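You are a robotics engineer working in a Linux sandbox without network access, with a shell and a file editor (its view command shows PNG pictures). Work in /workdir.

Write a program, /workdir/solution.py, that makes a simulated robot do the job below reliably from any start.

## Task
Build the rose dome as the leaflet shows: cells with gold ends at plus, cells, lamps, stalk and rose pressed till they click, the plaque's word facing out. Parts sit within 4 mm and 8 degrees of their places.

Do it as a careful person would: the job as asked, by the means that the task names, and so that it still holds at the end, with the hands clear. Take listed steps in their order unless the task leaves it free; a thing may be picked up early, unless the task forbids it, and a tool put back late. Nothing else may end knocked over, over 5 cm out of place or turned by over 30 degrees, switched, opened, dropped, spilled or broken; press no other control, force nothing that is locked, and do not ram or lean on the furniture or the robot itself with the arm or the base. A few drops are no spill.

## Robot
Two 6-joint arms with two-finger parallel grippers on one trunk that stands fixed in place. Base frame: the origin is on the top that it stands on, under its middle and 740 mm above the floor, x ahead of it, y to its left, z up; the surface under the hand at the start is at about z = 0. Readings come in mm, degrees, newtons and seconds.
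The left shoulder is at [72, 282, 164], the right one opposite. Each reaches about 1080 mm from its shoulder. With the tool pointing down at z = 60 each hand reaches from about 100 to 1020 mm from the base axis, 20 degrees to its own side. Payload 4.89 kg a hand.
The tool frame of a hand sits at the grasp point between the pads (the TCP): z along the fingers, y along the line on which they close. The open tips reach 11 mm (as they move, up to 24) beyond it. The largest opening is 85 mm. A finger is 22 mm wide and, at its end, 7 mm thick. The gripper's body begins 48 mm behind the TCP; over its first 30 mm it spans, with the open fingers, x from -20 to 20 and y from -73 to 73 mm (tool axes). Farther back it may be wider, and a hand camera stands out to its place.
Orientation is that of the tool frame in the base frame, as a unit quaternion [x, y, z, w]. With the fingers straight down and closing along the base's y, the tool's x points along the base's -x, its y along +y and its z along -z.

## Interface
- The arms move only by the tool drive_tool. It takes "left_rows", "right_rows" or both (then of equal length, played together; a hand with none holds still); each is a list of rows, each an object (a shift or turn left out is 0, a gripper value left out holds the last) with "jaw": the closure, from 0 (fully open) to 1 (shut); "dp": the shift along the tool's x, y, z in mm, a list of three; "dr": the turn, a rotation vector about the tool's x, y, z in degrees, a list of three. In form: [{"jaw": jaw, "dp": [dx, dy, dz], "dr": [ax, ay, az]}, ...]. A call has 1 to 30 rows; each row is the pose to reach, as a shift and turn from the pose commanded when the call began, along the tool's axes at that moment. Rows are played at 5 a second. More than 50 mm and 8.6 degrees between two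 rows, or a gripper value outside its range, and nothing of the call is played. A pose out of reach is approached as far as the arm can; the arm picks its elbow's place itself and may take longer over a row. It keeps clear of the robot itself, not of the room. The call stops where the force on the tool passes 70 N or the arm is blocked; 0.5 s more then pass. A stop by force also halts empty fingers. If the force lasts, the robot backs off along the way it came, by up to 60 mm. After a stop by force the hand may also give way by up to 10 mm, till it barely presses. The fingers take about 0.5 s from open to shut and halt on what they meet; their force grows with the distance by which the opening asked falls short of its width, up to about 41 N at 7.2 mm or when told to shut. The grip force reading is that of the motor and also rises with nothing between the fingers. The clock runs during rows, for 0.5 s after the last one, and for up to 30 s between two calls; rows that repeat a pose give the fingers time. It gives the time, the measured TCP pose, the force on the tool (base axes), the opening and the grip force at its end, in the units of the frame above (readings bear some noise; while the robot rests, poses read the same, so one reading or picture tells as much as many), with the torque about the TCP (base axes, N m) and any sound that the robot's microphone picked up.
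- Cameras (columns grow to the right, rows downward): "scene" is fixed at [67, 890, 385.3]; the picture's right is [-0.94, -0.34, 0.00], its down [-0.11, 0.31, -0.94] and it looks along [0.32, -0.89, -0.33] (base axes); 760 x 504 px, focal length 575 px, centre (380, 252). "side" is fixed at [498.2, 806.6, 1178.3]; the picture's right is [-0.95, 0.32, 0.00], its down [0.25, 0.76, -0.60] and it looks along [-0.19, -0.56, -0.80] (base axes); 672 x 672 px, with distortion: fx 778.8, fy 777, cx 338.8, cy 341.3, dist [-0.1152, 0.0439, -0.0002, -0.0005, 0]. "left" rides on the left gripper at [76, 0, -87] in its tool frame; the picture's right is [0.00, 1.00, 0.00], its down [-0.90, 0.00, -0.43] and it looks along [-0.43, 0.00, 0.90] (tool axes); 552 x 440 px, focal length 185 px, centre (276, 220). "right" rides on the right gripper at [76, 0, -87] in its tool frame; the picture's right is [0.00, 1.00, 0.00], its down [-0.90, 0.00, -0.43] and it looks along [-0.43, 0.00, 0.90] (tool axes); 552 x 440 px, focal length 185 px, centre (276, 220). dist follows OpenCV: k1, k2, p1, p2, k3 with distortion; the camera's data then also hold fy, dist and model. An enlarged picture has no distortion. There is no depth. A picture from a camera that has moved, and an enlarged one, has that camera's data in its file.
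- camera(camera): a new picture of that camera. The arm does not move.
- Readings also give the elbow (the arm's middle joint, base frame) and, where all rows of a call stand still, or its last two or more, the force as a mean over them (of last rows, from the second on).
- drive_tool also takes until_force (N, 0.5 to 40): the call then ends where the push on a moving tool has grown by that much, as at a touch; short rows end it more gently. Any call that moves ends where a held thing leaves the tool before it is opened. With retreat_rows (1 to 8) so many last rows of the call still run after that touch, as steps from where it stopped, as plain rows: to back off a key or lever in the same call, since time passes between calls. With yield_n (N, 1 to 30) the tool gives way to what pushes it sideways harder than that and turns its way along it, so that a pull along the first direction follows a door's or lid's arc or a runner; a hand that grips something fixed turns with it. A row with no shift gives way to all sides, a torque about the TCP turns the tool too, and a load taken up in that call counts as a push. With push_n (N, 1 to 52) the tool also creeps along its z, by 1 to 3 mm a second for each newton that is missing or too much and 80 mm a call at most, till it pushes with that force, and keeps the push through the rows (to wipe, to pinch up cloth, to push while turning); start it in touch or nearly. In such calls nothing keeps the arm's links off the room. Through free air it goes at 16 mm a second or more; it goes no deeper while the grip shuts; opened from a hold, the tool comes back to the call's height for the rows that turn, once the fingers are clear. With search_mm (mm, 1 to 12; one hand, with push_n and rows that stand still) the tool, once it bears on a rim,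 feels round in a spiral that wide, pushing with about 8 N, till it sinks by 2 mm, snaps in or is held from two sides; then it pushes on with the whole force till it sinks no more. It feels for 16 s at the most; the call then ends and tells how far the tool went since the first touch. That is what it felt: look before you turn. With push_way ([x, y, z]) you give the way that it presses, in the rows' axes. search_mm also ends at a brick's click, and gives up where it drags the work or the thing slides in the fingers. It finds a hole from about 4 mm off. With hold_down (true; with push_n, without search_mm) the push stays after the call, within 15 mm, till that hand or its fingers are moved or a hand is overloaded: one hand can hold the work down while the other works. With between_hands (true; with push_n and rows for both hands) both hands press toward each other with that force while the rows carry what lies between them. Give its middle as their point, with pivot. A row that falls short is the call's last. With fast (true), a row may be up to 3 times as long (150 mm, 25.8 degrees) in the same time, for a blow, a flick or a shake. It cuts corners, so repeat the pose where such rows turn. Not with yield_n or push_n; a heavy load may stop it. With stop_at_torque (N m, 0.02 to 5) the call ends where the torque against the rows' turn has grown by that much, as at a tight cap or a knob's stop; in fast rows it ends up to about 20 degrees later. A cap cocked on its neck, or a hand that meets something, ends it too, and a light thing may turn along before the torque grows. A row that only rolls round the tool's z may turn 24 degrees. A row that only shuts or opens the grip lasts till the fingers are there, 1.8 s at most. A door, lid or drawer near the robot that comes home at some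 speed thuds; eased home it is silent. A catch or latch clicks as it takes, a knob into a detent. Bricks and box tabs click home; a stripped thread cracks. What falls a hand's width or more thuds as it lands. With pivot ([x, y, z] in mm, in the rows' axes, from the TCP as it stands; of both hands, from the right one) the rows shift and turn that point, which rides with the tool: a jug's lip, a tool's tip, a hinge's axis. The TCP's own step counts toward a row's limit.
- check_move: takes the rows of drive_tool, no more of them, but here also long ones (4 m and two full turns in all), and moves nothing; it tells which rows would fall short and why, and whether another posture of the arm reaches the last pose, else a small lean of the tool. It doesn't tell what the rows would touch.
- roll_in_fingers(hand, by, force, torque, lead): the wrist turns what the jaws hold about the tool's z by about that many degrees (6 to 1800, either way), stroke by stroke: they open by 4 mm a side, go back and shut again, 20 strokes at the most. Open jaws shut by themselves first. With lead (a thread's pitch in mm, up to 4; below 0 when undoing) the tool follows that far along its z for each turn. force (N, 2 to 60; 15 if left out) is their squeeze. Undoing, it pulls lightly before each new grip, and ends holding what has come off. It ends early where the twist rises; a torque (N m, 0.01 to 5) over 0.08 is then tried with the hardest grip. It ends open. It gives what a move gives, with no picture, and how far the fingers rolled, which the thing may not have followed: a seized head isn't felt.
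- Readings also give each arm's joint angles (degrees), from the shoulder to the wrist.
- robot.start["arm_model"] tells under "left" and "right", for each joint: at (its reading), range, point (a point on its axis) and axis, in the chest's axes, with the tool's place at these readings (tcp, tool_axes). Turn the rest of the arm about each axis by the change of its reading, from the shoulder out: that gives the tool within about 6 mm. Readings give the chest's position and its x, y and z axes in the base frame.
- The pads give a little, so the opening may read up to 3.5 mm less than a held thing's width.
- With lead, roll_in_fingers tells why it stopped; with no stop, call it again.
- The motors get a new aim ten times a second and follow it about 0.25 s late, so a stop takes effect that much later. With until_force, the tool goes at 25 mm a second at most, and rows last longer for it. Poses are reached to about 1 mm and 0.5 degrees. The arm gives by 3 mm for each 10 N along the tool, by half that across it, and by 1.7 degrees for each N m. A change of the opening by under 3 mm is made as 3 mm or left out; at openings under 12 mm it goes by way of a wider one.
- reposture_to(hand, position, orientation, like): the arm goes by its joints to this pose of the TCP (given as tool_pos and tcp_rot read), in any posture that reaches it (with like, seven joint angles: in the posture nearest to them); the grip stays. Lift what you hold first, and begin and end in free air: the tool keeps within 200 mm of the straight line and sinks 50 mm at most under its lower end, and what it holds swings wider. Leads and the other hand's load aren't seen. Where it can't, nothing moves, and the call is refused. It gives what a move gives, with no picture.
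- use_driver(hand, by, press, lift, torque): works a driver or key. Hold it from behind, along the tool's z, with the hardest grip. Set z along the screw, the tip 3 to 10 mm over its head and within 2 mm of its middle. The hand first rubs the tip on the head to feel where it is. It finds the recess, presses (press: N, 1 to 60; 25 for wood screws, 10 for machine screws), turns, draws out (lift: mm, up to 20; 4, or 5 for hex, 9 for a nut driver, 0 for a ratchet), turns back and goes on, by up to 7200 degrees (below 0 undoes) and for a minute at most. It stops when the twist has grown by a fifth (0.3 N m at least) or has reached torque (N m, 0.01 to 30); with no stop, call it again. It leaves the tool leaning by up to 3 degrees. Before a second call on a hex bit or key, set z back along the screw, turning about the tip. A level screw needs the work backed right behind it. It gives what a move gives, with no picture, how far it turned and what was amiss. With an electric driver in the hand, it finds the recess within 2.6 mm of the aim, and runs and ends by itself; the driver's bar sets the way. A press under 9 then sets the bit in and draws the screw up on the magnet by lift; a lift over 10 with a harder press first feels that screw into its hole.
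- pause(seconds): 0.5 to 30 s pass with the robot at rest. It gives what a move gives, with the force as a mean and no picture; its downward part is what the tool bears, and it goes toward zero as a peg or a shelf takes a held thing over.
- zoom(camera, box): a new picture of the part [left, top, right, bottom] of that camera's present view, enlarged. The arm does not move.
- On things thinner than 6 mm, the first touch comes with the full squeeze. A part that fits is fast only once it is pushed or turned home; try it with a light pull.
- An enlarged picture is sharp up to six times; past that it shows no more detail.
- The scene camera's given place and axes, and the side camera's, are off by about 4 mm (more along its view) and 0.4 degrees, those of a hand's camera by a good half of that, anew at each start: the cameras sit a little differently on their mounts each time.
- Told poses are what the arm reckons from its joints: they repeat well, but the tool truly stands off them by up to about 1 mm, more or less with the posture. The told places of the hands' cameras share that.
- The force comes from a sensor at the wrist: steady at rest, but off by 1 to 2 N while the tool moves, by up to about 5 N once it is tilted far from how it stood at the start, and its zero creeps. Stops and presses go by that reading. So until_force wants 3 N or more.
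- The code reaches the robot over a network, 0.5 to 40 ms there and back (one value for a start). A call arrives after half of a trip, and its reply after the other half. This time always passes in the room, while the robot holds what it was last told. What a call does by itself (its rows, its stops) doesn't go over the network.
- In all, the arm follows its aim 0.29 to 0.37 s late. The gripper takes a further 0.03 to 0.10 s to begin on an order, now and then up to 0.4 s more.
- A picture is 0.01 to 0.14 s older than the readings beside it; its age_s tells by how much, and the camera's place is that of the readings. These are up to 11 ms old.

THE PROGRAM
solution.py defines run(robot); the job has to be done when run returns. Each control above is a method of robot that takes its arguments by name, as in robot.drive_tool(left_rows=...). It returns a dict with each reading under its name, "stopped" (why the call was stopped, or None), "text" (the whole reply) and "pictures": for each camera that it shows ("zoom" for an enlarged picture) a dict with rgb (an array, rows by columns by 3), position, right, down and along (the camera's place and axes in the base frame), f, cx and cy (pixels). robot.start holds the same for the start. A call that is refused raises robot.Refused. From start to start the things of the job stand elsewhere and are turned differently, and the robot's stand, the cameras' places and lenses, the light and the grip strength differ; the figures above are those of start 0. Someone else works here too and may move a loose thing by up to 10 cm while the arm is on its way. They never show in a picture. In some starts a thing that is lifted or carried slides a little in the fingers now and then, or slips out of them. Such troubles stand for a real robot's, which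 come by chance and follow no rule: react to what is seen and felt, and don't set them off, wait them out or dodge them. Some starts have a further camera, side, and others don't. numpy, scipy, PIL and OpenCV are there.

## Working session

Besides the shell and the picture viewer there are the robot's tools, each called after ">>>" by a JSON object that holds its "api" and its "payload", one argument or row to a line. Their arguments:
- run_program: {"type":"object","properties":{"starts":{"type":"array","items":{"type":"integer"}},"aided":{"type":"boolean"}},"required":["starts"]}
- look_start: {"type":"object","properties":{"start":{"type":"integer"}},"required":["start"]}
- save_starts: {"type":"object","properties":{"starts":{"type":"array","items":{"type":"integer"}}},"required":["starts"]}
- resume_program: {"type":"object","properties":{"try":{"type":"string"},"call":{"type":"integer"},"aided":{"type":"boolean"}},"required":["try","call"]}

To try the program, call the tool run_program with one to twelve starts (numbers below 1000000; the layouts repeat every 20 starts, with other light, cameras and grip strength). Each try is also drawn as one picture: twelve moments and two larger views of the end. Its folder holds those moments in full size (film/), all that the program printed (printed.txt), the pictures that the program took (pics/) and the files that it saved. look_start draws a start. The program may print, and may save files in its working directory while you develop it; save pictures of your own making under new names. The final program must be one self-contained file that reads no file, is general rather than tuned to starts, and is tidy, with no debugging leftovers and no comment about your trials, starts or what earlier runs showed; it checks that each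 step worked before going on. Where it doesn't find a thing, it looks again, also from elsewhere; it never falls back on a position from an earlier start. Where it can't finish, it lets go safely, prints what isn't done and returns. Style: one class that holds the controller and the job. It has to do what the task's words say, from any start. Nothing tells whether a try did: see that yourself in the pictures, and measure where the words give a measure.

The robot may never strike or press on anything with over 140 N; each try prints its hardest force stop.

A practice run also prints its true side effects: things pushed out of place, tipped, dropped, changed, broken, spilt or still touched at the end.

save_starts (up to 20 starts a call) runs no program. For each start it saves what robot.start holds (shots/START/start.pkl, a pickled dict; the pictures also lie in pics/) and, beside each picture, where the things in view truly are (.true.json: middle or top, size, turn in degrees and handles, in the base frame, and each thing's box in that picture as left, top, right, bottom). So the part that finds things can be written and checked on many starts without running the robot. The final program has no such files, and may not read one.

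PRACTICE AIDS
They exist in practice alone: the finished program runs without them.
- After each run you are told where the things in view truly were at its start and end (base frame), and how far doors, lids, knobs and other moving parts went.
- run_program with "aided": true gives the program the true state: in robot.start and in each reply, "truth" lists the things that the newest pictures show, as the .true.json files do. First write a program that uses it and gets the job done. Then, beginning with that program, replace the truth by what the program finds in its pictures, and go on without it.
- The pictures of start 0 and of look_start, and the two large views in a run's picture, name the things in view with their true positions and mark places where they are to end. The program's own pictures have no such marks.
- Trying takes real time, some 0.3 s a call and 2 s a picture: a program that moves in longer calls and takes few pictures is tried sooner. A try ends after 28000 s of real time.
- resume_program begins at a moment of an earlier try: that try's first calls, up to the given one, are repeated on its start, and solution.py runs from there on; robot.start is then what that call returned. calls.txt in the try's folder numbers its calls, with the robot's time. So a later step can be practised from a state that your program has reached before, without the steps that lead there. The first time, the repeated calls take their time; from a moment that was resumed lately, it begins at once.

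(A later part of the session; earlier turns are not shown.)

```bash
cd /workdir; cat src/b_parts.py
```

```text
# ---------------------------------------------------------------- the kit

def solid(colour, points, count=40, slack=0.25):
    """A convex piece of a part. slack: how far its true outline may stray from the model's."""
    return SimpleNamespace(colour=colour, points=points, count=count, slack=slack, sign=1, flat=0)


def patch(colour, points, count=20, sign=1, slack=0.25):
    """A level patch that is seen from above; with sign=-1 it is a gap in that colour."""
    return SimpleNamespace(colour=colour, points=points, count=count, slack=slack, sign=sign, flat=1)


def leaf(way):
    along = np.array([6.5, 11, 17, 24, 32, 40, 49.3])
    half = np.array([2.2, 7.6, 11.5, 13.5, 12.6, 8.8, 0])
    rise = np.array([2.9, 4.8, 7.3, 9.5, 9.8, 10, 8.4])
    return np.vstack([np.column_stack([way * along, side * half, rise]) for side in (1, -1)])


def post(radius, low, high, at=(0, 0), bore=None):
    return (*at, 0, 0, radius, low, high, radius - bore if bore else np.inf)


def slab(half, low, high, at=(0, 0)):
    return (*at, *half, 0, low, high, np.inf)


def pinch(low, lean=0, across=0.0):
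    """Tool pose in a part's frame, with the finger tips' lowest corner at the height low.

    The tool leans in the plane of its pads; the part's axis passes the tips by across off their middle.
    """
    tool = tool_down((0, 0, 0), 0, lean) @ shift(-across, 0, -TIP)
    return raised(tool, low - place(tool, [(-PAD, 0, TIP), (PAD, 0, TIP)])[:, 2].min())


def pinch_standing(low, leans, price=0.0):
    return [(price, pinch(low, lean, 7 * np.tan(np.radians(lean)))) for lean in leans]


def pinch_lying(low, radius, prices):
    """Slanted grips of a lying rod that stay off what it lies on and let the rod be set upright."""
    return [(price, pinch(low, lean, (radius - 1.2) / np.cos(np.radians(lean)) - PAD)) for lean, price in prices.items()]


def pinch_across(height, depth, price=0.0, lean=90):
    """Grips from beside the axis, with the finger tips that far past it."""
    return [(price, drawn_back(tool_down((0, 0, height), 0, lean), TIP - depth) @ turn(Z, roll)) for roll in EITHER_WAY]


def pinch_ball(height, depth):
    """Grips of a ball on the axis from all sides, with the finger tips that far past its middle."""
    return [(0.3 * (lean != 0), drawn_back(tool_down((0, 0, height), 0, lean), TIP - depth)) for lean in range(-165, 181, 15)]


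def pinch_ends(size, depth, aside):
    """Grips of a rod by its two ends, with the pads' middle that far beside its axis."""
    tool = shift(0, aside, size / 2) @ drawn_back(tool_down((0, 0, 0), 0, 90), TIP - depth)
    return [(2.5, tool @ turn(Z, roll), size) for roll in (90, -90)]


def pinch_plaque(slant, depth):
    """Grips of the plaque by its two ends, slanting from a long edge, with a corner of the pads that far past its middle."""
    tool = turn(X, slant) @ tool_down((0, 0, 0), 90)
    corners = place(tool, cuboid((-PAD, PAD), (0,), (finger_reach(50),)))
    tool = shift((0, depth, 24.5) - corners[corners[:, 1].argmax()]) @ tool
    return [(1.5, flip @ turn(Z, face) @ tool @ turn(Z, roll), 50)
            for flip, face, roll in itertools.product((UPRIGHT, HEAD_DOWN), EITHER_WAY, EITHER_WAY)]


def kind_of(name, shapes, hull, **traits):
    """A kind of thing, in a frame whose z is its axis and points up once it is fitted.

    colour, contrasts, breadth, bridge, area, marked, spot: the patch that it makes in a picture, the gaps in that,
    the shapes that make it and their middle. rests: how it may lie (attitude, height of the spot, yaws to the patch's long axis).
    hull: posts and slabs that hold it. spins: the turns about its axis that leave it as it is.
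    grips: (price, tool pose). width: between the pads. squeeze: the opening that holds it. release: how much wider frees it.
    laid: the attitudes in which to lay it down, the handiest first.
    entry: how far over its seat it meets the rim of what takes it. hover: from how high it must come straight down.
    inside: below which height over its seat it has passed that rim. early: how high over its seat it is let go.
    play: how far off it may be and still get past the rim. press: how hard it may be pressed while it is held.
    button: for a part that clicks, the height of the face to press on and the fingers' opening for that.
    slant: how far askew it may lie in its place and still be left there or pressed home.
    swivel: how far it may turn about the fingers' axis as they close.
    """
    usual = dict(contrasts=(0.5,), bridge=3, marked=(0,), spread=(20, 20, 8, 20, 20, 40), spins=range(0, 360, 15), spot=(0, 0, 0),
                 grips=(), laid=(UPRIGHT,), squeeze=0, early=0, press=0, button=None, hover=30, play=0.7, slant=6, swivel=1)
    kind = SimpleNamespace(name=name, shapes=shapes, hull=np.array(hull, float), **{**usual, **traits})
    kind.grips = [(*grip, kind.width)[:3] for grip in kind.grips]
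    kind.round = len(kind.spins) > 2
    kind.skin = np.vstack([shape.points[::3] if len(shape.points) > 20 else shape.points for shape in shapes if shape.colour])
    kind.size = np.ptp(kind.skin, axis=0).max()
    return kind


def board_of(name, blocks, others):
    shapes = [patch("light", cuboid((x - 15, x + 15), (y - 15, y + 15), (20,)), 24) for x, y in blocks]
    hull = [slab((150, 120), 0, BOARD), *[slab((15, 15), 0, 20, at) for at in blocks], *others]
    return kind_of(name, [solid("dark", cuboid((-150, 150), (-120, 120), (0, BOARD)), 120, 0.5), *shapes], hull,
                   colour="dark", face=shift(0, 0, BOARD), half=(150, 120))


BOARD = 8
SOCKETS = (-36, 0, 36)
BAYS = (28, -28)
UPRIGHT, LYING = np.eye(4), turn(Y, 90)
HEAD_DOWN = shift(0, 0, 28) @ turn(Y, 180)
EITHER_WAY, ANY_WAY = (0, 180), range(0, 360, 45)
ON_TABLE = (20, 20, 0.01, 0.01, 0.01, 20)

LEAFLET = SimpleNamespace(colour="white", face=turn(Y, -54) @ shift(163, 0, 0), half=(163, 210), height=265, depth=200)
BOARDS = {
    "left": board_of("parts board", [(-45, 45), (-45, -45)],
                     [slab((13, 3), 0, 16, (-110, y)) for y in (-61, -29, 29, 61)]),
    "right": board_of("trimmings board", [(-25, 75)],
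                      [post(2.5, 0, 21, (-25, -35)), post(2.5, 0, 21, (-105, 70)), slab((7, 18), 0, 18, (-105, -40))])}

BASE = kind_of("base", [
    solid("walnut", lathe((66.7, 0), (69.6, 3), (69.6, 27), (66.7, 30)), 90),
    solid("walnut", cuboid((-31.7, 31.7), (-96.6, -60), (0, 16)), 50),
    patch("dark", cuboid((-25.8, 25.8), (-87.35, -84.6), (16,)), 24),
    *[patch("dark", lathe((2.75 if x == 0 else 2.2, 30), at=(x, 0)), 20) for x in SOCKETS],
    *[patch("light", cuboid((26 * x, 29 * x), (21.5 * y, 34.5 * y), (20.1,)), 10) for x in (1, -1) for y in (1, -1)]],
    [post(70, 0, 6), post(70, 0, 24, bore=49), post(70, 0, 30, bore=61), slab((32, 14), 0, 16, (0, -83)),
     *[post(8, 0, 30, (x, 0)) for x in SOCKETS]],
    colour="redwood", breadth=190, area=(9000, 24000), marked=(0, 1), spot=(0, -8, 18), spins=(0,),
    rests=[(UPRIGHT, 14, range(0, 360, 15))], spread=ON_TABLE)
CELL = kind_of("cell", [
    solid("blue", lathe((6.95, -25), (6.95, 10.75)), 60),
    solid("brass", lathe((6.95, 10.75), (6.95, 23.6)), 30)],
    [post(7, -25, 25)],
    colour="blue", breadth=40, area=(120, 750), spot=(0, 0, -7), rests=[(LYING, 7, EITHER_WAY)],
    spins=np.arange(0, 360, 7.5),
    grips=pinch_across(0, 4.5) + pinch_across(0, 3, 2)
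    + [grip for at in (-18, -14, 14, 18) for grip in pinch_across(at, 2, 4, 90 - 15 * np.sign(at))],
    laid=(LYING,), width=14, release=3.5, early=6, entry=13.5, inside=8.5, button=(7, 0), slant=8)
DECK = kind_of("deck", [
    solid("green", lathe((52.55, 0.8), (52.55, 3.9)), 90),
    *[patch("green", lathe((8.7, 3.9), at=(x, 0)), 24, sign=-1) for x in (-35.9, 35.9)],
    solid("green", lathe((15, 3.9), (15, 18))),
    patch("green", lathe((8.45, 18.2)), 20, sign=-1)],
    [post(53, 0, 4), post(15, 4, 18)],
    colour="green", breadth=150, area=(4500, 11000), spot=(0, 0, 4), spins=EITHER_WAY,
    rests=[(UPRIGHT, 6, range(0, 180, 15))],
    grips=[(abs(yaw) / 90, turn(Z, yaw) @ pinch(7)) for yaw in range(-90, 90, 15)],
    width=30, release=10, entry=6, inside=3, swivel=6)
LAMP = kind_of("lamp", [
    solid("white", lathe((7, 9.9), (7, 24)), 44),
    solid("white", lathe((0.9, 0.2), (1.7, 1.7), (1.7, 9.9)), 16, 0.4),
    solid("brass", lathe((5, 24), (4.7, 27), (1.8, 29)), 24)],
    [post(2, 0, 10), post(7, 10, 24), post(5, 24, 29)],
    colour="white", contrasts=(0.4, 0.9, 1.6), breadth=26, area=(70, 400), spot=(0, 0, 16.5), rests=[(LYING, 7, ANY_WAY)],
    spread=(20, 20, 8, 5, 5, 40),
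    grips=pinch_lying(10.2, 7, {30: 0, 38: 0.4, 24: 0.5, 46: 1.2}) + pinch_standing(12, (0,))
    + pinch_across(17, 4) + pinch_across(11, 4, 1) + pinch_across(23, 4, 1) + pinch_ends(29, 4, 6) + pinch_ends(29, 4, -6),
    laid=(LYING,), width=14, release=8, entry=10, inside=8.7, press=18, button=(29, 0), slant=18)
STALK = kind_of("stalk", [
    solid("green", lathe((6.4, 10.8), (6.4, 35)), 44),
    solid("green", lathe((2.4, 35), (2.4, 72.7), (1, 75.7)), 50)],
    [post(6.5, 10, 35), post(2.5, 0, 76)],
    colour="leaf", contrasts=(0.5, 1.5), breadth=120, area=(80, 800), marked=(0, 1), spot=(0, 0, 34),
    rests=[(UPRIGHT, 40, (0,)), (turn(Y, 40), 30, EITHER_WAY), (LYING, 6, EITHER_WAY)],
    grips=[(*grip, 5) for grip in pinch_standing(37, (0, 15, -15))]
    + pinch_lying(23, 6.4, {30: 1, 38: 1.4}) + pinch_across(24, 4),
    laid=(LYING,), width=13, release=12, entry=10, inside=8.2, press=18, button=(35, 8.5), hover=35, slant=18)
COLLAR = kind_of("collar", [
    solid("green", lathe((6.6, 0), (6.6, 16.2)), 40),
    *[solid("green", leaf(way), 36, 0.5) for way in (1, -1)],
    patch("dark", lathe((2.7, 16.2)), 20)],
    [post(6.5, 0, 16), *[post(r, 4, 11, (x, 0)) for x, r in ((-38, 11), (-22, 13.5), (22, 13.5), (38, 11))]],
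    colour="leaf", contrasts=(0.5, 1.5), breadth=120, bridge=8, area=(300, 2300), marked=(0, 1, 2), spot=(0, 0, 8), spins=EITHER_WAY,
    rests=[(UPRIGHT, 8, (0,)), (turn(X, 55), 8, EITHER_WAY), (turn(Y, 15), 8, EITHER_WAY),
           (turn(X, 125), 8, EITHER_WAY), (turn(X, 180), 8, (0,))],
    grips=[(0, pinch(5.5)), (1, pinch(8)),
           *[(2, turn(Z, yaw) @ pinch(9.5, lean, 8 * np.sign(lean)))
             for yaw in (90, 60, 120) for lean in (0, 20, -20, 35, -35, 50, -50)],
           *[(price + 1, turn(Z, 90) @ tool, size) for price, tool, size in pinch_ends(16, 2, 0)]],
    laid=(UPRIGHT, turn(X, 59), turn(X, -59)), width=13, release=11, entry=42, inside=3, hover=55, play=1.3, swivel=6)
ROSE = kind_of("rose", [
    solid("red", lathe((10, 12), (15.7, 19), (20.7, 28), (23.4, 38), (23.7, 45), (20.9, 51)), 60, 1.2),
    solid("green", lathe((8.3, 0), (8.3, 11)), 50)],
    [post(8.5, 0, 12), post(25, 12, 53)],
    colour="red", breadth=90, area=(1000, 2600), spot=(0, 0, 35), spread=(20, 20, 8, 15, 15, 40),
    rests=[(UPRIGHT, 35, (0,)), (turn(Y, 30), 33, ANY_WAY), (turn(Y, 72), 24, ANY_WAY), (turn(Y, 180), 18, (0,))],
    grips=pinch_ball(39, 13), laid=(UPRIGHT, turn(Y, 72)),
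    width=50, squeeze=44, release=12, entry=11, inside=7.5, play=1.3, press=14, button=(52, 0), slant=18)
PLAQUE = kind_of("plaque", [
    solid("gilt", cuboid((-24.85, 24.85), (-1.05, 1.05), (0.3, 27.9)), 90),
    solid(None, cuboid((-19, 19), (-7, 7), (0, 10)))],
    [slab((25, 1), 0, 28)],
    colour="gilt", contrasts=(0.4,), breadth=60, area=(50, 1600), spot=(0, 0, 19), spins=(0,),
    rests=[(UPRIGHT, 23, (0,)), (turn(X, 45), 14, EITHER_WAY), (turn(X, 90), 1, (0,))],
    grips=[(0, turn(Z, yaw) @ pinch(19.5, lean)) for yaw in EITHER_WAY for lean in (20, -20, 28, -28, 36, -36, 44, -44)]
    + [grip for slant in (35, 45, 55) for depth in (3.3, 6) for grip in pinch_plaque(slant, depth)],
    laid=(UPRIGHT, turn(X, -90), HEAD_DOWN, turn(X, 90)), width=2, release=12, entry=10, inside=5, slant=8)
DOME = kind_of("dome", [
    solid("brass", lathe((10.7, 142.7), (10.7, 156.9), (5, 160)), 40, 0.4),
    solid("brass", lathe((59.3, 1.7), (59.3, 9.3)), 100)],
    [post(60, 0, 125), post(45, 125, 143), post(11, 143, 160)],
    colour="brass", contrasts=(0.4,), breadth=60, area=(150, 800), spot=(0, 0, 151),
    rests=[(UPRIGHT, 153, (0,)), (LYING, 60, range(0, 360, 10))],
    grips=pinch_standing(143, (0,)) + [(3, pinch(143, lean, 10 * np.sign(lean))) for lean in (45, -45)],
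    width=21.5, release=18.5, entry=6, inside=3, hover=130)
PARTS = (DOME, DECK, ROSE, COLLAR, CELL, STALK, LAMP, PLAQUE)

STEPS = (*[(CELL, frame((0, bay, 13.5), X, -Z)) for bay in BAYS], (DECK, shift(0, 0, 24)),
         (LAMP, shift(SOCKETS[0], 0, 20)), (LAMP, shift(SOCKETS[2], 0, 20)), (STALK, shift(0, 0, 20)),
         (COLLAR, shift(0, 0, 54.5)), (ROSE, shift(0, 0, 85.5)), (PLAQUE, shift(0, -86, 6) @ turn(X, -2.5)), (DOME, shift(0, 0, 24)))

RACK = shift(-105, -40, BOARD) @ turn(Z, 90)
PARKING_SPOT = (250, 200, 650)
SURVEY_SPOTS = ((340, 270, 450), (400, 120, 420), (400, 400, 420))
CAMERA_PLAY = (1.6, 1.6, 3.2, 0.25, 0.25, 0.25)
IN_FINGERS = (2, 0.8, 2, 1, 5)
APPROACH, LIFT, OVERHEAD, CRAMPED, DRAG = 45, 40, 70, 290, 45
STIFFNESS, JAMMED, HARDEST_PRESS = 2.7, 12, 52
SURE, SHOWN, WORD_CONTRAST = 0.45, 0.36, 0.11
ATTEMPTS, TAPS = 10, 14
TAP_SPOTS = cuboid(*[np.arange(-5, 5.1, 0.25)] * 2, (0,))
TAP_ODDS = (1 + (length(TAP_SPOTS) / 1.5) ** 2) ** -2


def spot_of(thing):
    return place(thing.pose, thing.kind.spot)


def askew(kind, pose, goal):
    """By what angle a part at this pose is turned from the goal."""
    if kind.round:
        return angle_between(pose[:3, 2], goal[:3, 2])
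    return min(length(twist(inverse(goal @ turn(Z, spin)) @ pose)[1]) for spin in kind.spins)


def lifting(kind, pose, tool):
    """The tool's way up with a part. A toppled dome is too heavy to be carried level: it is swung upright by its knob."""
    up, axis = raised(tool, LIFT), pose[:3, 2]
    if kind is not DOME or axis[2] > 0.7:
        return [up]
    swing = turn(unit(np.cross(axis, Z)), angle_between(axis, Z))
    return [up, shift(place(up) + 105 * Z - 70 * axis) @ swing @ shift(-place(up)) @ up]


def hands_for(thing):
    """Both hands, the nearer first."""
    return HANDS if spot_of(thing)[1] > 0 else HANDS[::-1]


def distance_to(thing, points):
    """How far the points are from the thing's hull; below zero inside it."""
    local, hull = place(inverse(thing.pose), points)[:, None], thing.kind.hull
    aside = abs(local[..., :2] - hull[:, :2]) - hull[:, 2:4]
    out = length(np.maximum(aside, 0)) + np.minimum(aside.max(-1), 0) - hull[:, 4]
    out = np.maximum(out, -out - hull[:, 7])
    over = np.maximum(hull[:, 5] - local[..., 2], local[..., 2] - hull[:, 6])
    return np.where((out > 0) & (over > 0), np.hypot(out, over), np.maximum(out, over)).min(1)


def lettering(view, plaque):
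    """How sharply the brightness changes along the line of the word, for a plaque at this pose."""
    line = np.mean([brightness(view, plaque, cuboid(np.arange(-19, 19.1, 0.5), (-1,), (z,))) for z in (18, 19, 20)], axis=0)
    return np.median(abs(line[3:] - line[:-3]))


def centred(grip, planned):
    """The grip as the closing pads leave it: as planned across them, as it was along them."""
    move = place(grip) - place(planned)
    return shift(move * (1, 0, 1)) @ planned
```

```bash
cd /workdir; cat src/c_motion.py src/d_look.py
```

```text
class RoseDomeBuilder:
    """The controller of the two arms and the job that they do. A step that fails raises RuntimeError."""

    def __init__(self, robot):
        self.robot = robot
        self.troubles = (RuntimeError, robot.Refused)
        self.reply = robot.start
        self.arm = {hand: self.arm_geometry(hand) for hand in HANDS}
        self.aim = {hand: self.measured(hand) for hand in HANDS}
        self.lens = {hand: robot.start["pictures"][hand] for hand in HANDS}
        self.mount = {hand: inverse(self.aim[hand]) @ camera_pose(self.lens[hand]) for hand in HANDS}
        self.gains = {}
        self.clicked = False
        self.leaflet = None
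        self.wall = -np.inf
        self.boards = {}
        self.base = None
        self.rack = None
        self.loose = []
        self.steps = [SimpleNamespace(kind=kind, seat=seat, begun=False, hand=None, done=False) for kind, seat in STEPS]
        self.held = {hand: None for hand in HANDS}
        self.sought = None
        self.mistaken = []
        self.tried = []
        self.failed_grasps = []

    # ------------------------------------------------------------ arms and obstacles

    def arm_geometry(self, hand):
        model = self.robot.start["arm_model"][hand]
        point, axis = np.array(model["point"]), np.array(model["axis"])
        across = axis[1]
        return SimpleNamespace(
            foot=point[0] + self.robot.start["chest position"],
            offset=(point[5] - point[0]) @ across,
            upper=length(np.cross(point[3] - point[1], across)),
            fore=length(np.cross(point[4] - point[3], across)),
            wrist=abs((point[6] - point[5]) @ axis[5]),
            tool=abs((np.array(model["tcp"]) - point[5]) @ axis[6]),
            roll_limit=model["range"][6][1] - 4)

    def wrist_axes(self, hand, point, along):
        """Wrist centre, the axis that shoulder and elbow turn about, and the axis of the fifth joint."""
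        arm = self.arm[hand]
        centre = point - arm.tool * along
        out = (centre - arm.foot)[:2]
        swing = np.degrees(np.arcsin(np.clip(arm.offset / length(out), -1, 1)))
        across = heading(bearing(out) - swing + 90)
        return centre, across, unit(np.cross(along, across))

    def outreach(self, hand, pose):
        """The level way from the arm's foot to its wrist."""
        return (place(drawn_back(pose, self.arm[hand].tool)) - self.arm[hand].foot) * (1, 1, 0)

    def roll_of(self, hand, pose):
        fifth = self.wrist_axes(hand, pose[:3, 3], pose[:3, 2])[2]
        return np.degrees(np.arctan2(-fifth @ pose[:3, 1], -fifth @ pose[:3, 0]))

    def rolled(self, hand, point, along, roll):
        return frame(point, along, -self.wrist_axes(hand, point, along)[2]) @ turn(Z, -roll)

    def arm_spheres(self, hand, pose, opening):
        """Spheres that cover the arm behind the fingers, or None where the arm can't take the pose."""
        arm = self.arm[hand]
        centre, across, fifth = self.wrist_axes(hand, pose[:3, 3], pose[:3, 2])
        knuckle = centre - arm.wrist * fifth
        wrist = knuckle - arm.offset * across
        span = wrist - arm.foot
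        far = length(span)
        if (not 150 < far < arm.upper + arm.fore - 8 or span @ np.cross(across, Z) < 60
                or abs(across @ pose[:3, 2]) > 0.93 or abs(self.roll_of(hand, pose)) > arm.roll_limit):
            return None
        ahead = (arm.upper ** 2 - arm.fore ** 2 + far ** 2) / (2 * far)
        elbow = arm.foot + unit(span) * ahead + unit(np.cross(span, across)) * np.sqrt(arm.upper ** 2 - ahead ** 2)
        links = np.vstack([np.linspace(a, b, n) for a, b, n in (
            (elbow, wrist, 8), (wrist, knuckle, 3), (knuckle, centre, 3), (centre, place(pose, -150 * Z), 3))])
        return np.vstack([np.column_stack([links, np.full(len(links), 58.0)]), moved_spheres(pose, gripper_spheres(opening))])

    def fitted(self):
        """The parts that a hand has put on the base."""
        return [SimpleNamespace(kind=step.kind, pose=self.base.pose @ step.seat) for step in self.steps if step.hand]

    def things(self):
        """The kind and pose of all that is known to stand on the table."""
        return [*self.boards.values(), *self.loose, *self.fitted()] + ([self.base] if self.base else [])

    def gaps(self, point, ignore=None):
        """How far the points are from the table, the leaflet, the walls and the known things."""
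        gap = np.minimum(point[:, 2], point[:, 1] - self.wall)
        if self.leaflet is not None:
            up_slope, along, out = place(inverse(self.leaflet @ LEAFLET.face), point).T
            sheet = np.maximum.reduce([out, abs(along) - LEAFLET.half[1], point[:, 2] - LEAFLET.height])
            gap = np.minimum.reduce([gap, sheet, LEAFLET.depth - place(inverse(self.leaflet), point)[:, 0]])
        for thing in self.things():
            if thing is not ignore:
                gap = np.minimum(gap, distance_to(thing, point))
        return gap

    def clearance(self, spheres, ignore=None):
        return (self.gaps(spheres[:, :3], ignore) - spheres[:, 3]).min()

    def arm_clear(self, hand, pose, opening, margin=3.0, ignore=None):
        spheres = self.arm_spheres(hand, pose, opening)
        return spheres is not None and self.clearance(spheres, ignore) > margin

    def free(self, hand, pose, opening, margin=10.0):
        """Whether the arm, the fingers and what they hold are all in free air."""
        spheres = finger_spheres(opening)
        if self.held[hand]:
            skin = place(self.held[hand].grip, self.held[hand].kind.skin)
            spheres = np.vstack([spheres, np.column_stack([skin, np.full(len(skin), 2.0)])])
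        return self.arm_clear(hand, pose, opening, margin) and self.clearance(moved_spheres(pose, spheres)) > margin

    # ------------------------------------------------------------ motion

    def measured(self, hand):
        pose = shift(self.reply[hand + "_tool_pos"])
        pose[:3, :3] = Rotation.from_quat(self.reply[hand + "_tcp_rot"]).as_matrix()
        return pose

    def width(self, hand):
        return self.reply[hand + "_width"]

    def push(self, hand):
        return self.reply[hand + "_contact_force"][2]

    def rows(self, hand, poses):
        """The poses as rows whose turns run on smoothly, also past half a turn."""
        rows, last = [], np.zeros(3)
        for pose in poses:
            move, spin = twist(inverse(self.aim[hand]) @ pose)
            last = min((spin, spin - 360 * unit(spin)), key=lambda way: length(way - last))
            rows.append({"dp": move.tolist(), "dr": last.tolist()})
        return rows

    def drive(self, hand, poses, opening=None, until_force=None):
        """Plays the poses; tells whether a touch ended the move."""
        options = {"until_force": until_force} if until_force else {}
        jaw = {} if opening is None else {"jaw": float(np.clip(1 - opening / WIDEST, 0, 1))}
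        for first in range(0, len(poses), 25):
            start, chunk = self.aim[hand], poses[first:first + 25]
            self.reply = self.robot.drive_tool(**{hand + "_rows": [{**row, **jaw} for row in self.rows(hand, chunk)]}, **options)
            self.clicked |= "snap" in str(self.reply.get("heard", ""))
            stop = self.reply["stopped"] or ("out of reach" if "out of reach" in self.reply["text"] else None)
            if stop and "lies on the row" in stop:
                way = unit(place(chunk[-1]) - place(start))
                self.aim[hand] = shift(way * ((place(self.measured(hand)) - place(start)) @ way)) @ start
                return True
            self.aim[hand] = self.measured(hand) if stop else chunk[-1]
            if self.reply["stopped"] or apart(self.aim[hand], chunk[-1]) > 2.5:
                raise RuntimeError("the %s hand was stopped: %s" % (hand, stop))
        return False

    def move(self, hand, goal, step=20.0, **options):
        return self.drive(hand, between(self.aim[hand], goal, step) + [goal], **options)

    def anchor(self, hand):
        """Reckons the next moves from where the tool is measured to be, so that small errors don't add up."""
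        self.aim[hand] = shift(place(self.measured(hand)) - place(self.aim[hand])) @ self.aim[hand]

    def set_opening(self, hand, opening):
        self.drive(hand, [self.aim[hand]] * 4, opening=opening)

    def crossing(self, hand, start, goal):
        """Poses that swing round the arm's foot and keep the last joint inside its range."""
        foot = self.arm[hand].foot * (1, 1, 0)
        ends = np.array([[length((place(pose) - foot)[:2]), bearing(place(pose) - foot), pose[2, 3],
                          self.roll_of(hand, pose), *pose[:3, 2]] for pose in (start, goal)])

        def pose_at(share):
            radius, swing, height, roll, *along = ends[0] + share * (ends[1] - ends[0])
            return self.rolled(hand, foot + radius * heading(swing) + height * Z, unit(along), roll)

        knots = [pose_at(share) for share in np.linspace(0, 1, 9)]
        legs = [twist(inverse(a) @ b) for a, b in zip(knots, knots[1:])]
        count = int(np.ceil(8 * max(max(length(move) / 30, length(spin) / 7) for move, spin in legs) + 1e-6))
        return [pose_at(k / count) for k in range(1, count + 1)]

    def routes(self, hand, start, goal, opening):
        """Ways through free air, the lowest first: up, across and down."""
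        lowest = min(start[2, 3], goal[2, 3])
        for height in np.arange(lowest, max(start[2, 3], goal[2, 3], 400) + 30, 30):
            up, over = (raised(end, max(0, height - end[2, 3])) for end in (start, goal))
            across = self.crossing(hand, up, over)
            if all(self.free(hand, pose, opening) for pose in across[:-1]):
                yield (between(start, up, 30) if height > start[2, 3] else []) + across + between(over, goal, 30)

    def route(self, hand, goal, opening, then=()):
        """A way to the goal from which the further poses are in reach too, or None."""
        start, leads = self.aim[hand], [[]]
        if length(self.outreach(hand, start)) < CRAMPED:
            lead = between(start, shift(60 * unit(self.outreach(hand, start))) @ start, 20)
            leads += [lead] if all(self.free(hand, pose, opening, 4) for pose in lead) else []
        for lead in leads:
            for route in itertools.islice(self.routes(hand, (lead or [start])[-1], goal, opening), 0, 7, 3):
                rows = self.rows(hand, lead[-1:] + thinned(route, 16) + list(then))
                if "every row is in reach" in self.robot.check_move(**{hand + "_rows": rows})["text"]:
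                    return lead + route
        return None

    def go(self, hand, goal, opening=None):
        """Goes to the goal through free air; tells whether there was a way."""
        if apart(self.aim[hand], goal) < 1.5 and opening is None:
            return True
        route = self.route(hand, goal, max(self.width(hand), opening or 0))
        if route is not None:
            self.drive(hand, route + [goal] * 2, opening=opening)
            if length(place(self.measured(hand)) - place(goal)) > 4:
                self.aim[hand] = self.measured(hand)
                self.move(hand, goal)
            self.anchor(hand)
        return route is not None

    def park(self, hand):
        if not self.go(hand, tool_down(np.multiply(PARKING_SPOT, (1, SIDE[hand], 1)))):
            raise RuntimeError("the %s hand finds no way to stand aside" % hand)

    def travel(self, hand, goal, opening=None):
        """Like go, once the other arm is out of the way."""
        self.park(OTHER[hand])
        return self.go(hand, goal, opening)

    # ------------------------------------------------------------ looking

    def zoom(self, hand, middle, half):
        """An enlarged picture round a line of sight; both are given as tangents."""
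        lens = self.lens[hand]
        size = np.array(lens["rgb"].shape[1::-1])
        half = size * np.clip(half * lens["f"] / size[1], 1 / 12, 1 / 2)
        middle = np.clip(np.multiply(middle, lens["f"]) + (lens["cx"], lens["cy"]), half, size - half)
        corner = np.round(middle - half)
        box = np.concatenate([corner, np.minimum(corner + np.round(2 * half), size)])
        return self.robot.zoom(camera=hand, box=box.astype(int).tolist())["pictures"]["zoom"]

    def view_of(self, hand, picture, hiding=()):
        """The picture as a view, with the fingers and the hiding things masked out."""
        tool = self.measured(hand)
        masks = [(place(thing.pose, shape.points), shape.sign < 0) for thing in hiding if thing.kind is not DOME
                 for shape in thing.kind.shapes if shape.colour]
        masks += [(place(tool, piece), False) for piece in finger_solids(self.width(hand))]
        return make_view(picture, self.gains[hand], tool @ self.mount[hand], masks)

    def look(self, hand, point, size, hiding=()):
        seen = place(inverse(self.measured(hand) @ self.mount[hand]), point)
        return self.view_of(hand, self.zoom(hand, seen[:2] / seen[2], size / 2 / seen[2]), hiding)

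    def assembly(self, hand):
        """What hides parts of the base: the parts on it and the one in the hand."""
        held = self.held[hand]
        return self.fitted() + ([SimpleNamespace(kind=held.kind, pose=self.measured(hand) @ held.grip)] if held else [])

    def stand_off(self, hand, point, distance, elevation, azimuths):
        """Takes the camera to the first of the places that it can reach; returns that azimuth."""
        for azimuth in azimuths:
            pose = tool_down((0, 0, 0), azimuth, max(0, 72 - elevation))
            way = np.cos(np.radians(elevation)) * heading(azimuth) - np.sin(np.radians(elevation)) * Z
            pose = shift(point - distance * way - place(pose @ self.mount[hand])) @ pose
            opening = None if self.held[hand] else WIDEST
            if self.free(hand, pose, opening or self.width(hand)) and self.travel(hand, pose, opening):
                return azimuth
        return None

    def look_around(self, hand, point, size, elevations, spacing=70, first=0, hiding=()):
        """Views of the point, one for each elevation; those of one elevation lie at least that far apart."""
        views, taken = [], []
        usual = bearing(point - self.arm[hand].foot) + first
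        for elevation in elevations:
            azimuths = [usual + turned for turned in sorted(range(-150, 181, 30), key=abs)
                        if all(level != elevation or abs(wrap(usual + turned - other)) >= spacing for level, other in taken)]
            azimuth = self.stand_off(hand, point, max(180, 1.15 * size), elevation, azimuths)
            if azimuth is not None:
                taken.append((elevation, azimuth))
                views.append(self.look(hand, point, size, hiding))
        return views

    def overview(self, hand, spot=SURVEY_SPOTS[0]):
        """A sharp view of the hand's half of the table."""
        if not self.travel(hand, tool_down(np.multiply(spot, (1, SIDE[hand], 1))), None if self.held[hand] else WIDEST):
            raise RuntimeError("the %s hand finds no way up to look" % hand)
        picture = stitched([self.zoom(hand, (across, up), 0.34) for across in (-0.42, 0.42) for up in (-0.85, -0.18)])
        self.gains[hand] = white_balance(picture["rgb"])
        return self.view_of(hand, picture, self.assembly(hand))

    def on_table(self, point):
        depth, along, _ = place(inverse(self.leaflet), point)
        in_reach = self.wall + 10 < point[1] < 700 and all(length((point - arm.foot)[:2]) > 110 for arm in self.arm.values())
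        return in_reach and depth < (0 if abs(along) < LEAFLET.half[1] + 15 else LEAFLET.depth - 20)

    def update_things(self, hand, view):
        """Replaces what is known of the loose parts on the hand's half of the table by what the view shows."""
        board = self.boards[hand]
        board.pose = fit(board.kind, board.pose, [view], ON_TABLE)[0]
        self.find_base(view)
        own = lambda point: SIDE[hand] * point[1] > -40
        pool = [thing for thing in self.loose if not own(spot_of(thing))]
        self.loose = []
        for kind in PARTS:
            count = sum(step.kind is kind and not step.hand for step in self.steps)
            count -= sum(held is not None and held.kind is kind for held in self.held.values())
            found = detect(kind, [view], lambda point: own(point) and self.on_table(point), BOARD / 2) if count else []
            for thing in found:
                spot = spot_of(thing)
                doubts = sum(name == kind.name and length(point - spot) < 20 for name, point in self.mistaken)
                doubts += any(distance_to(other, spot[None])[0] < -1 for other in self.loose)
                doubts += self.base is not None and length((spot - place(self.base.pose))[:2]) < 70
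                thing.score *= 0.6 ** doubts
            known = sorted(found + [thing for thing in pool if thing.kind is kind], key=lambda thing: -thing.score)
            self.loose += [thing for thing in known if thing.score > (0.25 if kind is self.sought else SURE)][:count]

    def find_base(self, view):
        """Follows the base where the view shows it away from its known place."""
        if self.base:
            pose, support, _ = fit(BASE, self.base.pose, [view], ON_TABLE)
            if support > 0.45 and length(place(pose) - place(self.base.pose)) < 5:
                return
        found = detect(BASE, [view], self.on_table, BOARD / 2)
        if found and found[0].score > 0.35:
            self.base = found[0]
            self.base.pose[2, 3] = 0

    def survey(self, hand, spot=SURVEY_SPOTS[0]):
        self.update_things(hand, self.overview(hand, spot))

    def find_wall(self):
        """Finds where the table's wood ends at the wall on the right."""
        view, ys = self.look("right", (400, -780, 0), 600), np.arange(-560, -1000, -5)
        lines = np.stack([cuboid((x,), ys, (0,)) for x in range(300, 600, 20)])
        wood = np.median(sample(field(view, "pine"), project(view, lines)), axis=0)
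        self.wall = ys[np.argmax(np.cumsum(wood - 0.5))]

    def take_stock(self):
        """The first look at the table: wall, leaflet, boards, base and parts."""
        views = {hand: self.overview(hand) for hand in HANDS}
        self.find_wall()
        self.leaflet = locate(LEAFLET, views.values(), np.arange(400, 700, 6), np.arange(-250, 250, 6))
        for hand, view in views.items():
            pose = locate(BOARDS[hand], [view], np.arange(200, 500, 6), SIDE[hand] * np.arange(100, 500, 6))
            self.boards[hand] = SimpleNamespace(kind=BOARDS[hand], pose=pose)
            self.update_things(hand, view)
        self.rack = self.boards["right"].pose @ RACK
        for spot, hand in itertools.product(SURVEY_SPOTS[1:], HANDS):
            if self.base is None:
                self.survey(hand, spot)
        if self.base is None:
            raise RuntimeError("the base is not to be seen")

    def calibrate(self, hand):
        """Learns how the hand's camera truly sits from views of the base; returns those views."""
        for spot in SURVEY_SPOTS:
            views = self.look_around(hand, place(self.base.pose, BASE.spot), 232, (90, 90, 60, 60), spacing=140, first=90)
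            pose, support, error = fit(BASE, self.base.pose, views, ON_TABLE, (20, 14, 10, 7, 5, 3, 2, 1.2, 1.2), CAMERA_PLAY)
            if len(views) > 1 and support > 0.72:
                self.base.pose, self.mount[hand] = pose, self.mount[hand] @ error
                return views
            self.survey(hand, spot)
        raise RuntimeError("the %s camera gets no clear view of the base" % hand)

    def read_poles(self, view):
        """Turns each cell's seat so that the gold end lies at the mark that has a cross bar."""
        for step, bay in zip(self.steps, BAYS):
            bars = {side: brightness(view, self.base.pose, cuboid((12.8 * side,), bay + np.array([-3.6, -2.8, 2.8, 3.6]), (6.5,)))
                    for side in (1, -1)}
            step.seat = frame(place(step.seat), max(bars, key=lambda side: bars[side].mean()) * X, -Z)

    def search_base(self, step):
        """Looks whether the step's part has fallen onto the base or sits loosely in its place."""
        kind, hand, middle = step.kind, hands_for(self.base)[0], place(self.base.pose)
        views = self.look_around(hand, middle + 28 * Z, 200, (90, 60, 60))
        barred = [spot_of(part) for part in self.fitted() if part.kind is kind]
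        barred += [point for name, point in self.mistaken if name == kind.name]
        allowed = lambda point: length((point - middle)[:2]) < 100 and all(length((point - other)[:2]) > 10 for other in barred)
        pose, support, _ = fit(kind, raised(self.base.pose @ step.seat, 3), views, (3, 3, 3, 5, 5, 5))
        found = [SimpleNamespace(kind=kind, pose=pose, score=support)]
        for level, first in itertools.product((12, 28, 55, 88), range(len(views))):
            found += detect(kind, views[first:] + views[:first], allowed, level)
        found = [thing for thing in found if thing.score > SURE and allowed(spot_of(thing))]
        if found:
            self.loose = [thing for thing in self.loose if thing.kind is not kind] + [max(found, key=lambda thing: thing.score)]

    def examine(self, hand, thing):
        """Measures the thing's pose from close by; tells whether it is there."""
        kind, spot = thing.kind, spot_of(thing)
        middle = place(thing.pose, (kind.skin.min(0) + kind.skin.max(0)) / 2)
        views = self.look_around(hand, middle, 1.3 * kind.size + 25, (90, 50, 50))
        pose, support = thing.pose, 0
        if len(views) > 1:
            level = place(thing.pose, kind.skin)[:, 2].min()
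            others = detect(kind, views, lambda point: length(point - spot) < 25, level)
            fits = [fit(kind, other.pose, views, kind.spread) for other in (thing, *others)]
            pose, support = max(((pose, support * (place(pose, kind.skin)[:, 2].min() > -4)) for pose, support, _ in fits),
                                key=lambda result: result[1])
        if support < 0.5:
            self.mistaken.append((kind.name, spot))
            return False
        thing.pose = frame(place(pose), pose[:3, 2], -Z if abs(pose[2, 2]) < 0.9 else X) if kind.round else pose
        thing.views = views
        return True

    def view_of_face(self, hand, face):
        """A view of the side of the plaque that points to -y at this pose, or None."""
        spot, outward = place(face, PLAQUE.spot), -face[:3, 1]
        azimuths = [bearing(-outward) + aside for aside in (0, 20, -20, 40, -40, 55, -55)]
        if outward[2] > 0.5:
            return next(iter(self.look_around(hand, spot, 80, (90,))), None)
        if outward[2] > -0.3 and any(self.stand_off(hand, spot, 180, level, azimuths) is not None for level in (45, 58, 68)):
            return self.look(hand, spot, 80)
        return None

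    def read_word(self, hand, plaque):
        """Turns the plaque's frame so that its word is upright and faces -y; tells whether the word itself was seen."""
        guesses = []
        for face in sorted((plaque.pose @ turn(Z, spin) for spin in EITHER_WAY), key=lambda face: -face[0, 1]):
            view = self.view_of_face(hand, face)
            pose, support, _ = fit(PLAQUE, face, [view], (1, 1, 1, 1, 1, 1)) if view else (face, 0, None)
            if support > SHOWN:
                face = fit(PLAQUE, face, plaque.views + [view], PLAQUE.spread, (5, 3, 2, 1.2))[0]
                guesses += [(lettering(view, pose @ flip), face @ flip) for flip in (UPRIGHT, HEAD_DOWN)]
            else:
                guesses += [(WORD_CONTRAST, face)]
            contrast, plaque.pose = max(guesses, key=lambda guess: guess[0])
            if contrast > WORD_CONTRAST:
                return True
        if len(guesses) == 2:
            raise RuntimeError("neither face of the plaque can be seen")
        return False

    def surely_posed(self, hand, thing):
        """Whether the part's attitude is known well enough to take it straight to its place."""
        standing = angle_between(thing.pose[:3, 2], Z) < 12
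        if thing.kind is not PLAQUE:
            return standing or not (thing.kind is ROSE or thing.kind is DOME)
        word_seen = self.read_word(hand, thing)
        standing = standing and thing.pose[2, 2] > 0
        if standing and length(place(thing.pose) - place(self.rack)) < 8:
            self.rack = frame(place(thing.pose), Z, thing.pose[:3, 0])
        return word_seen or standing
```

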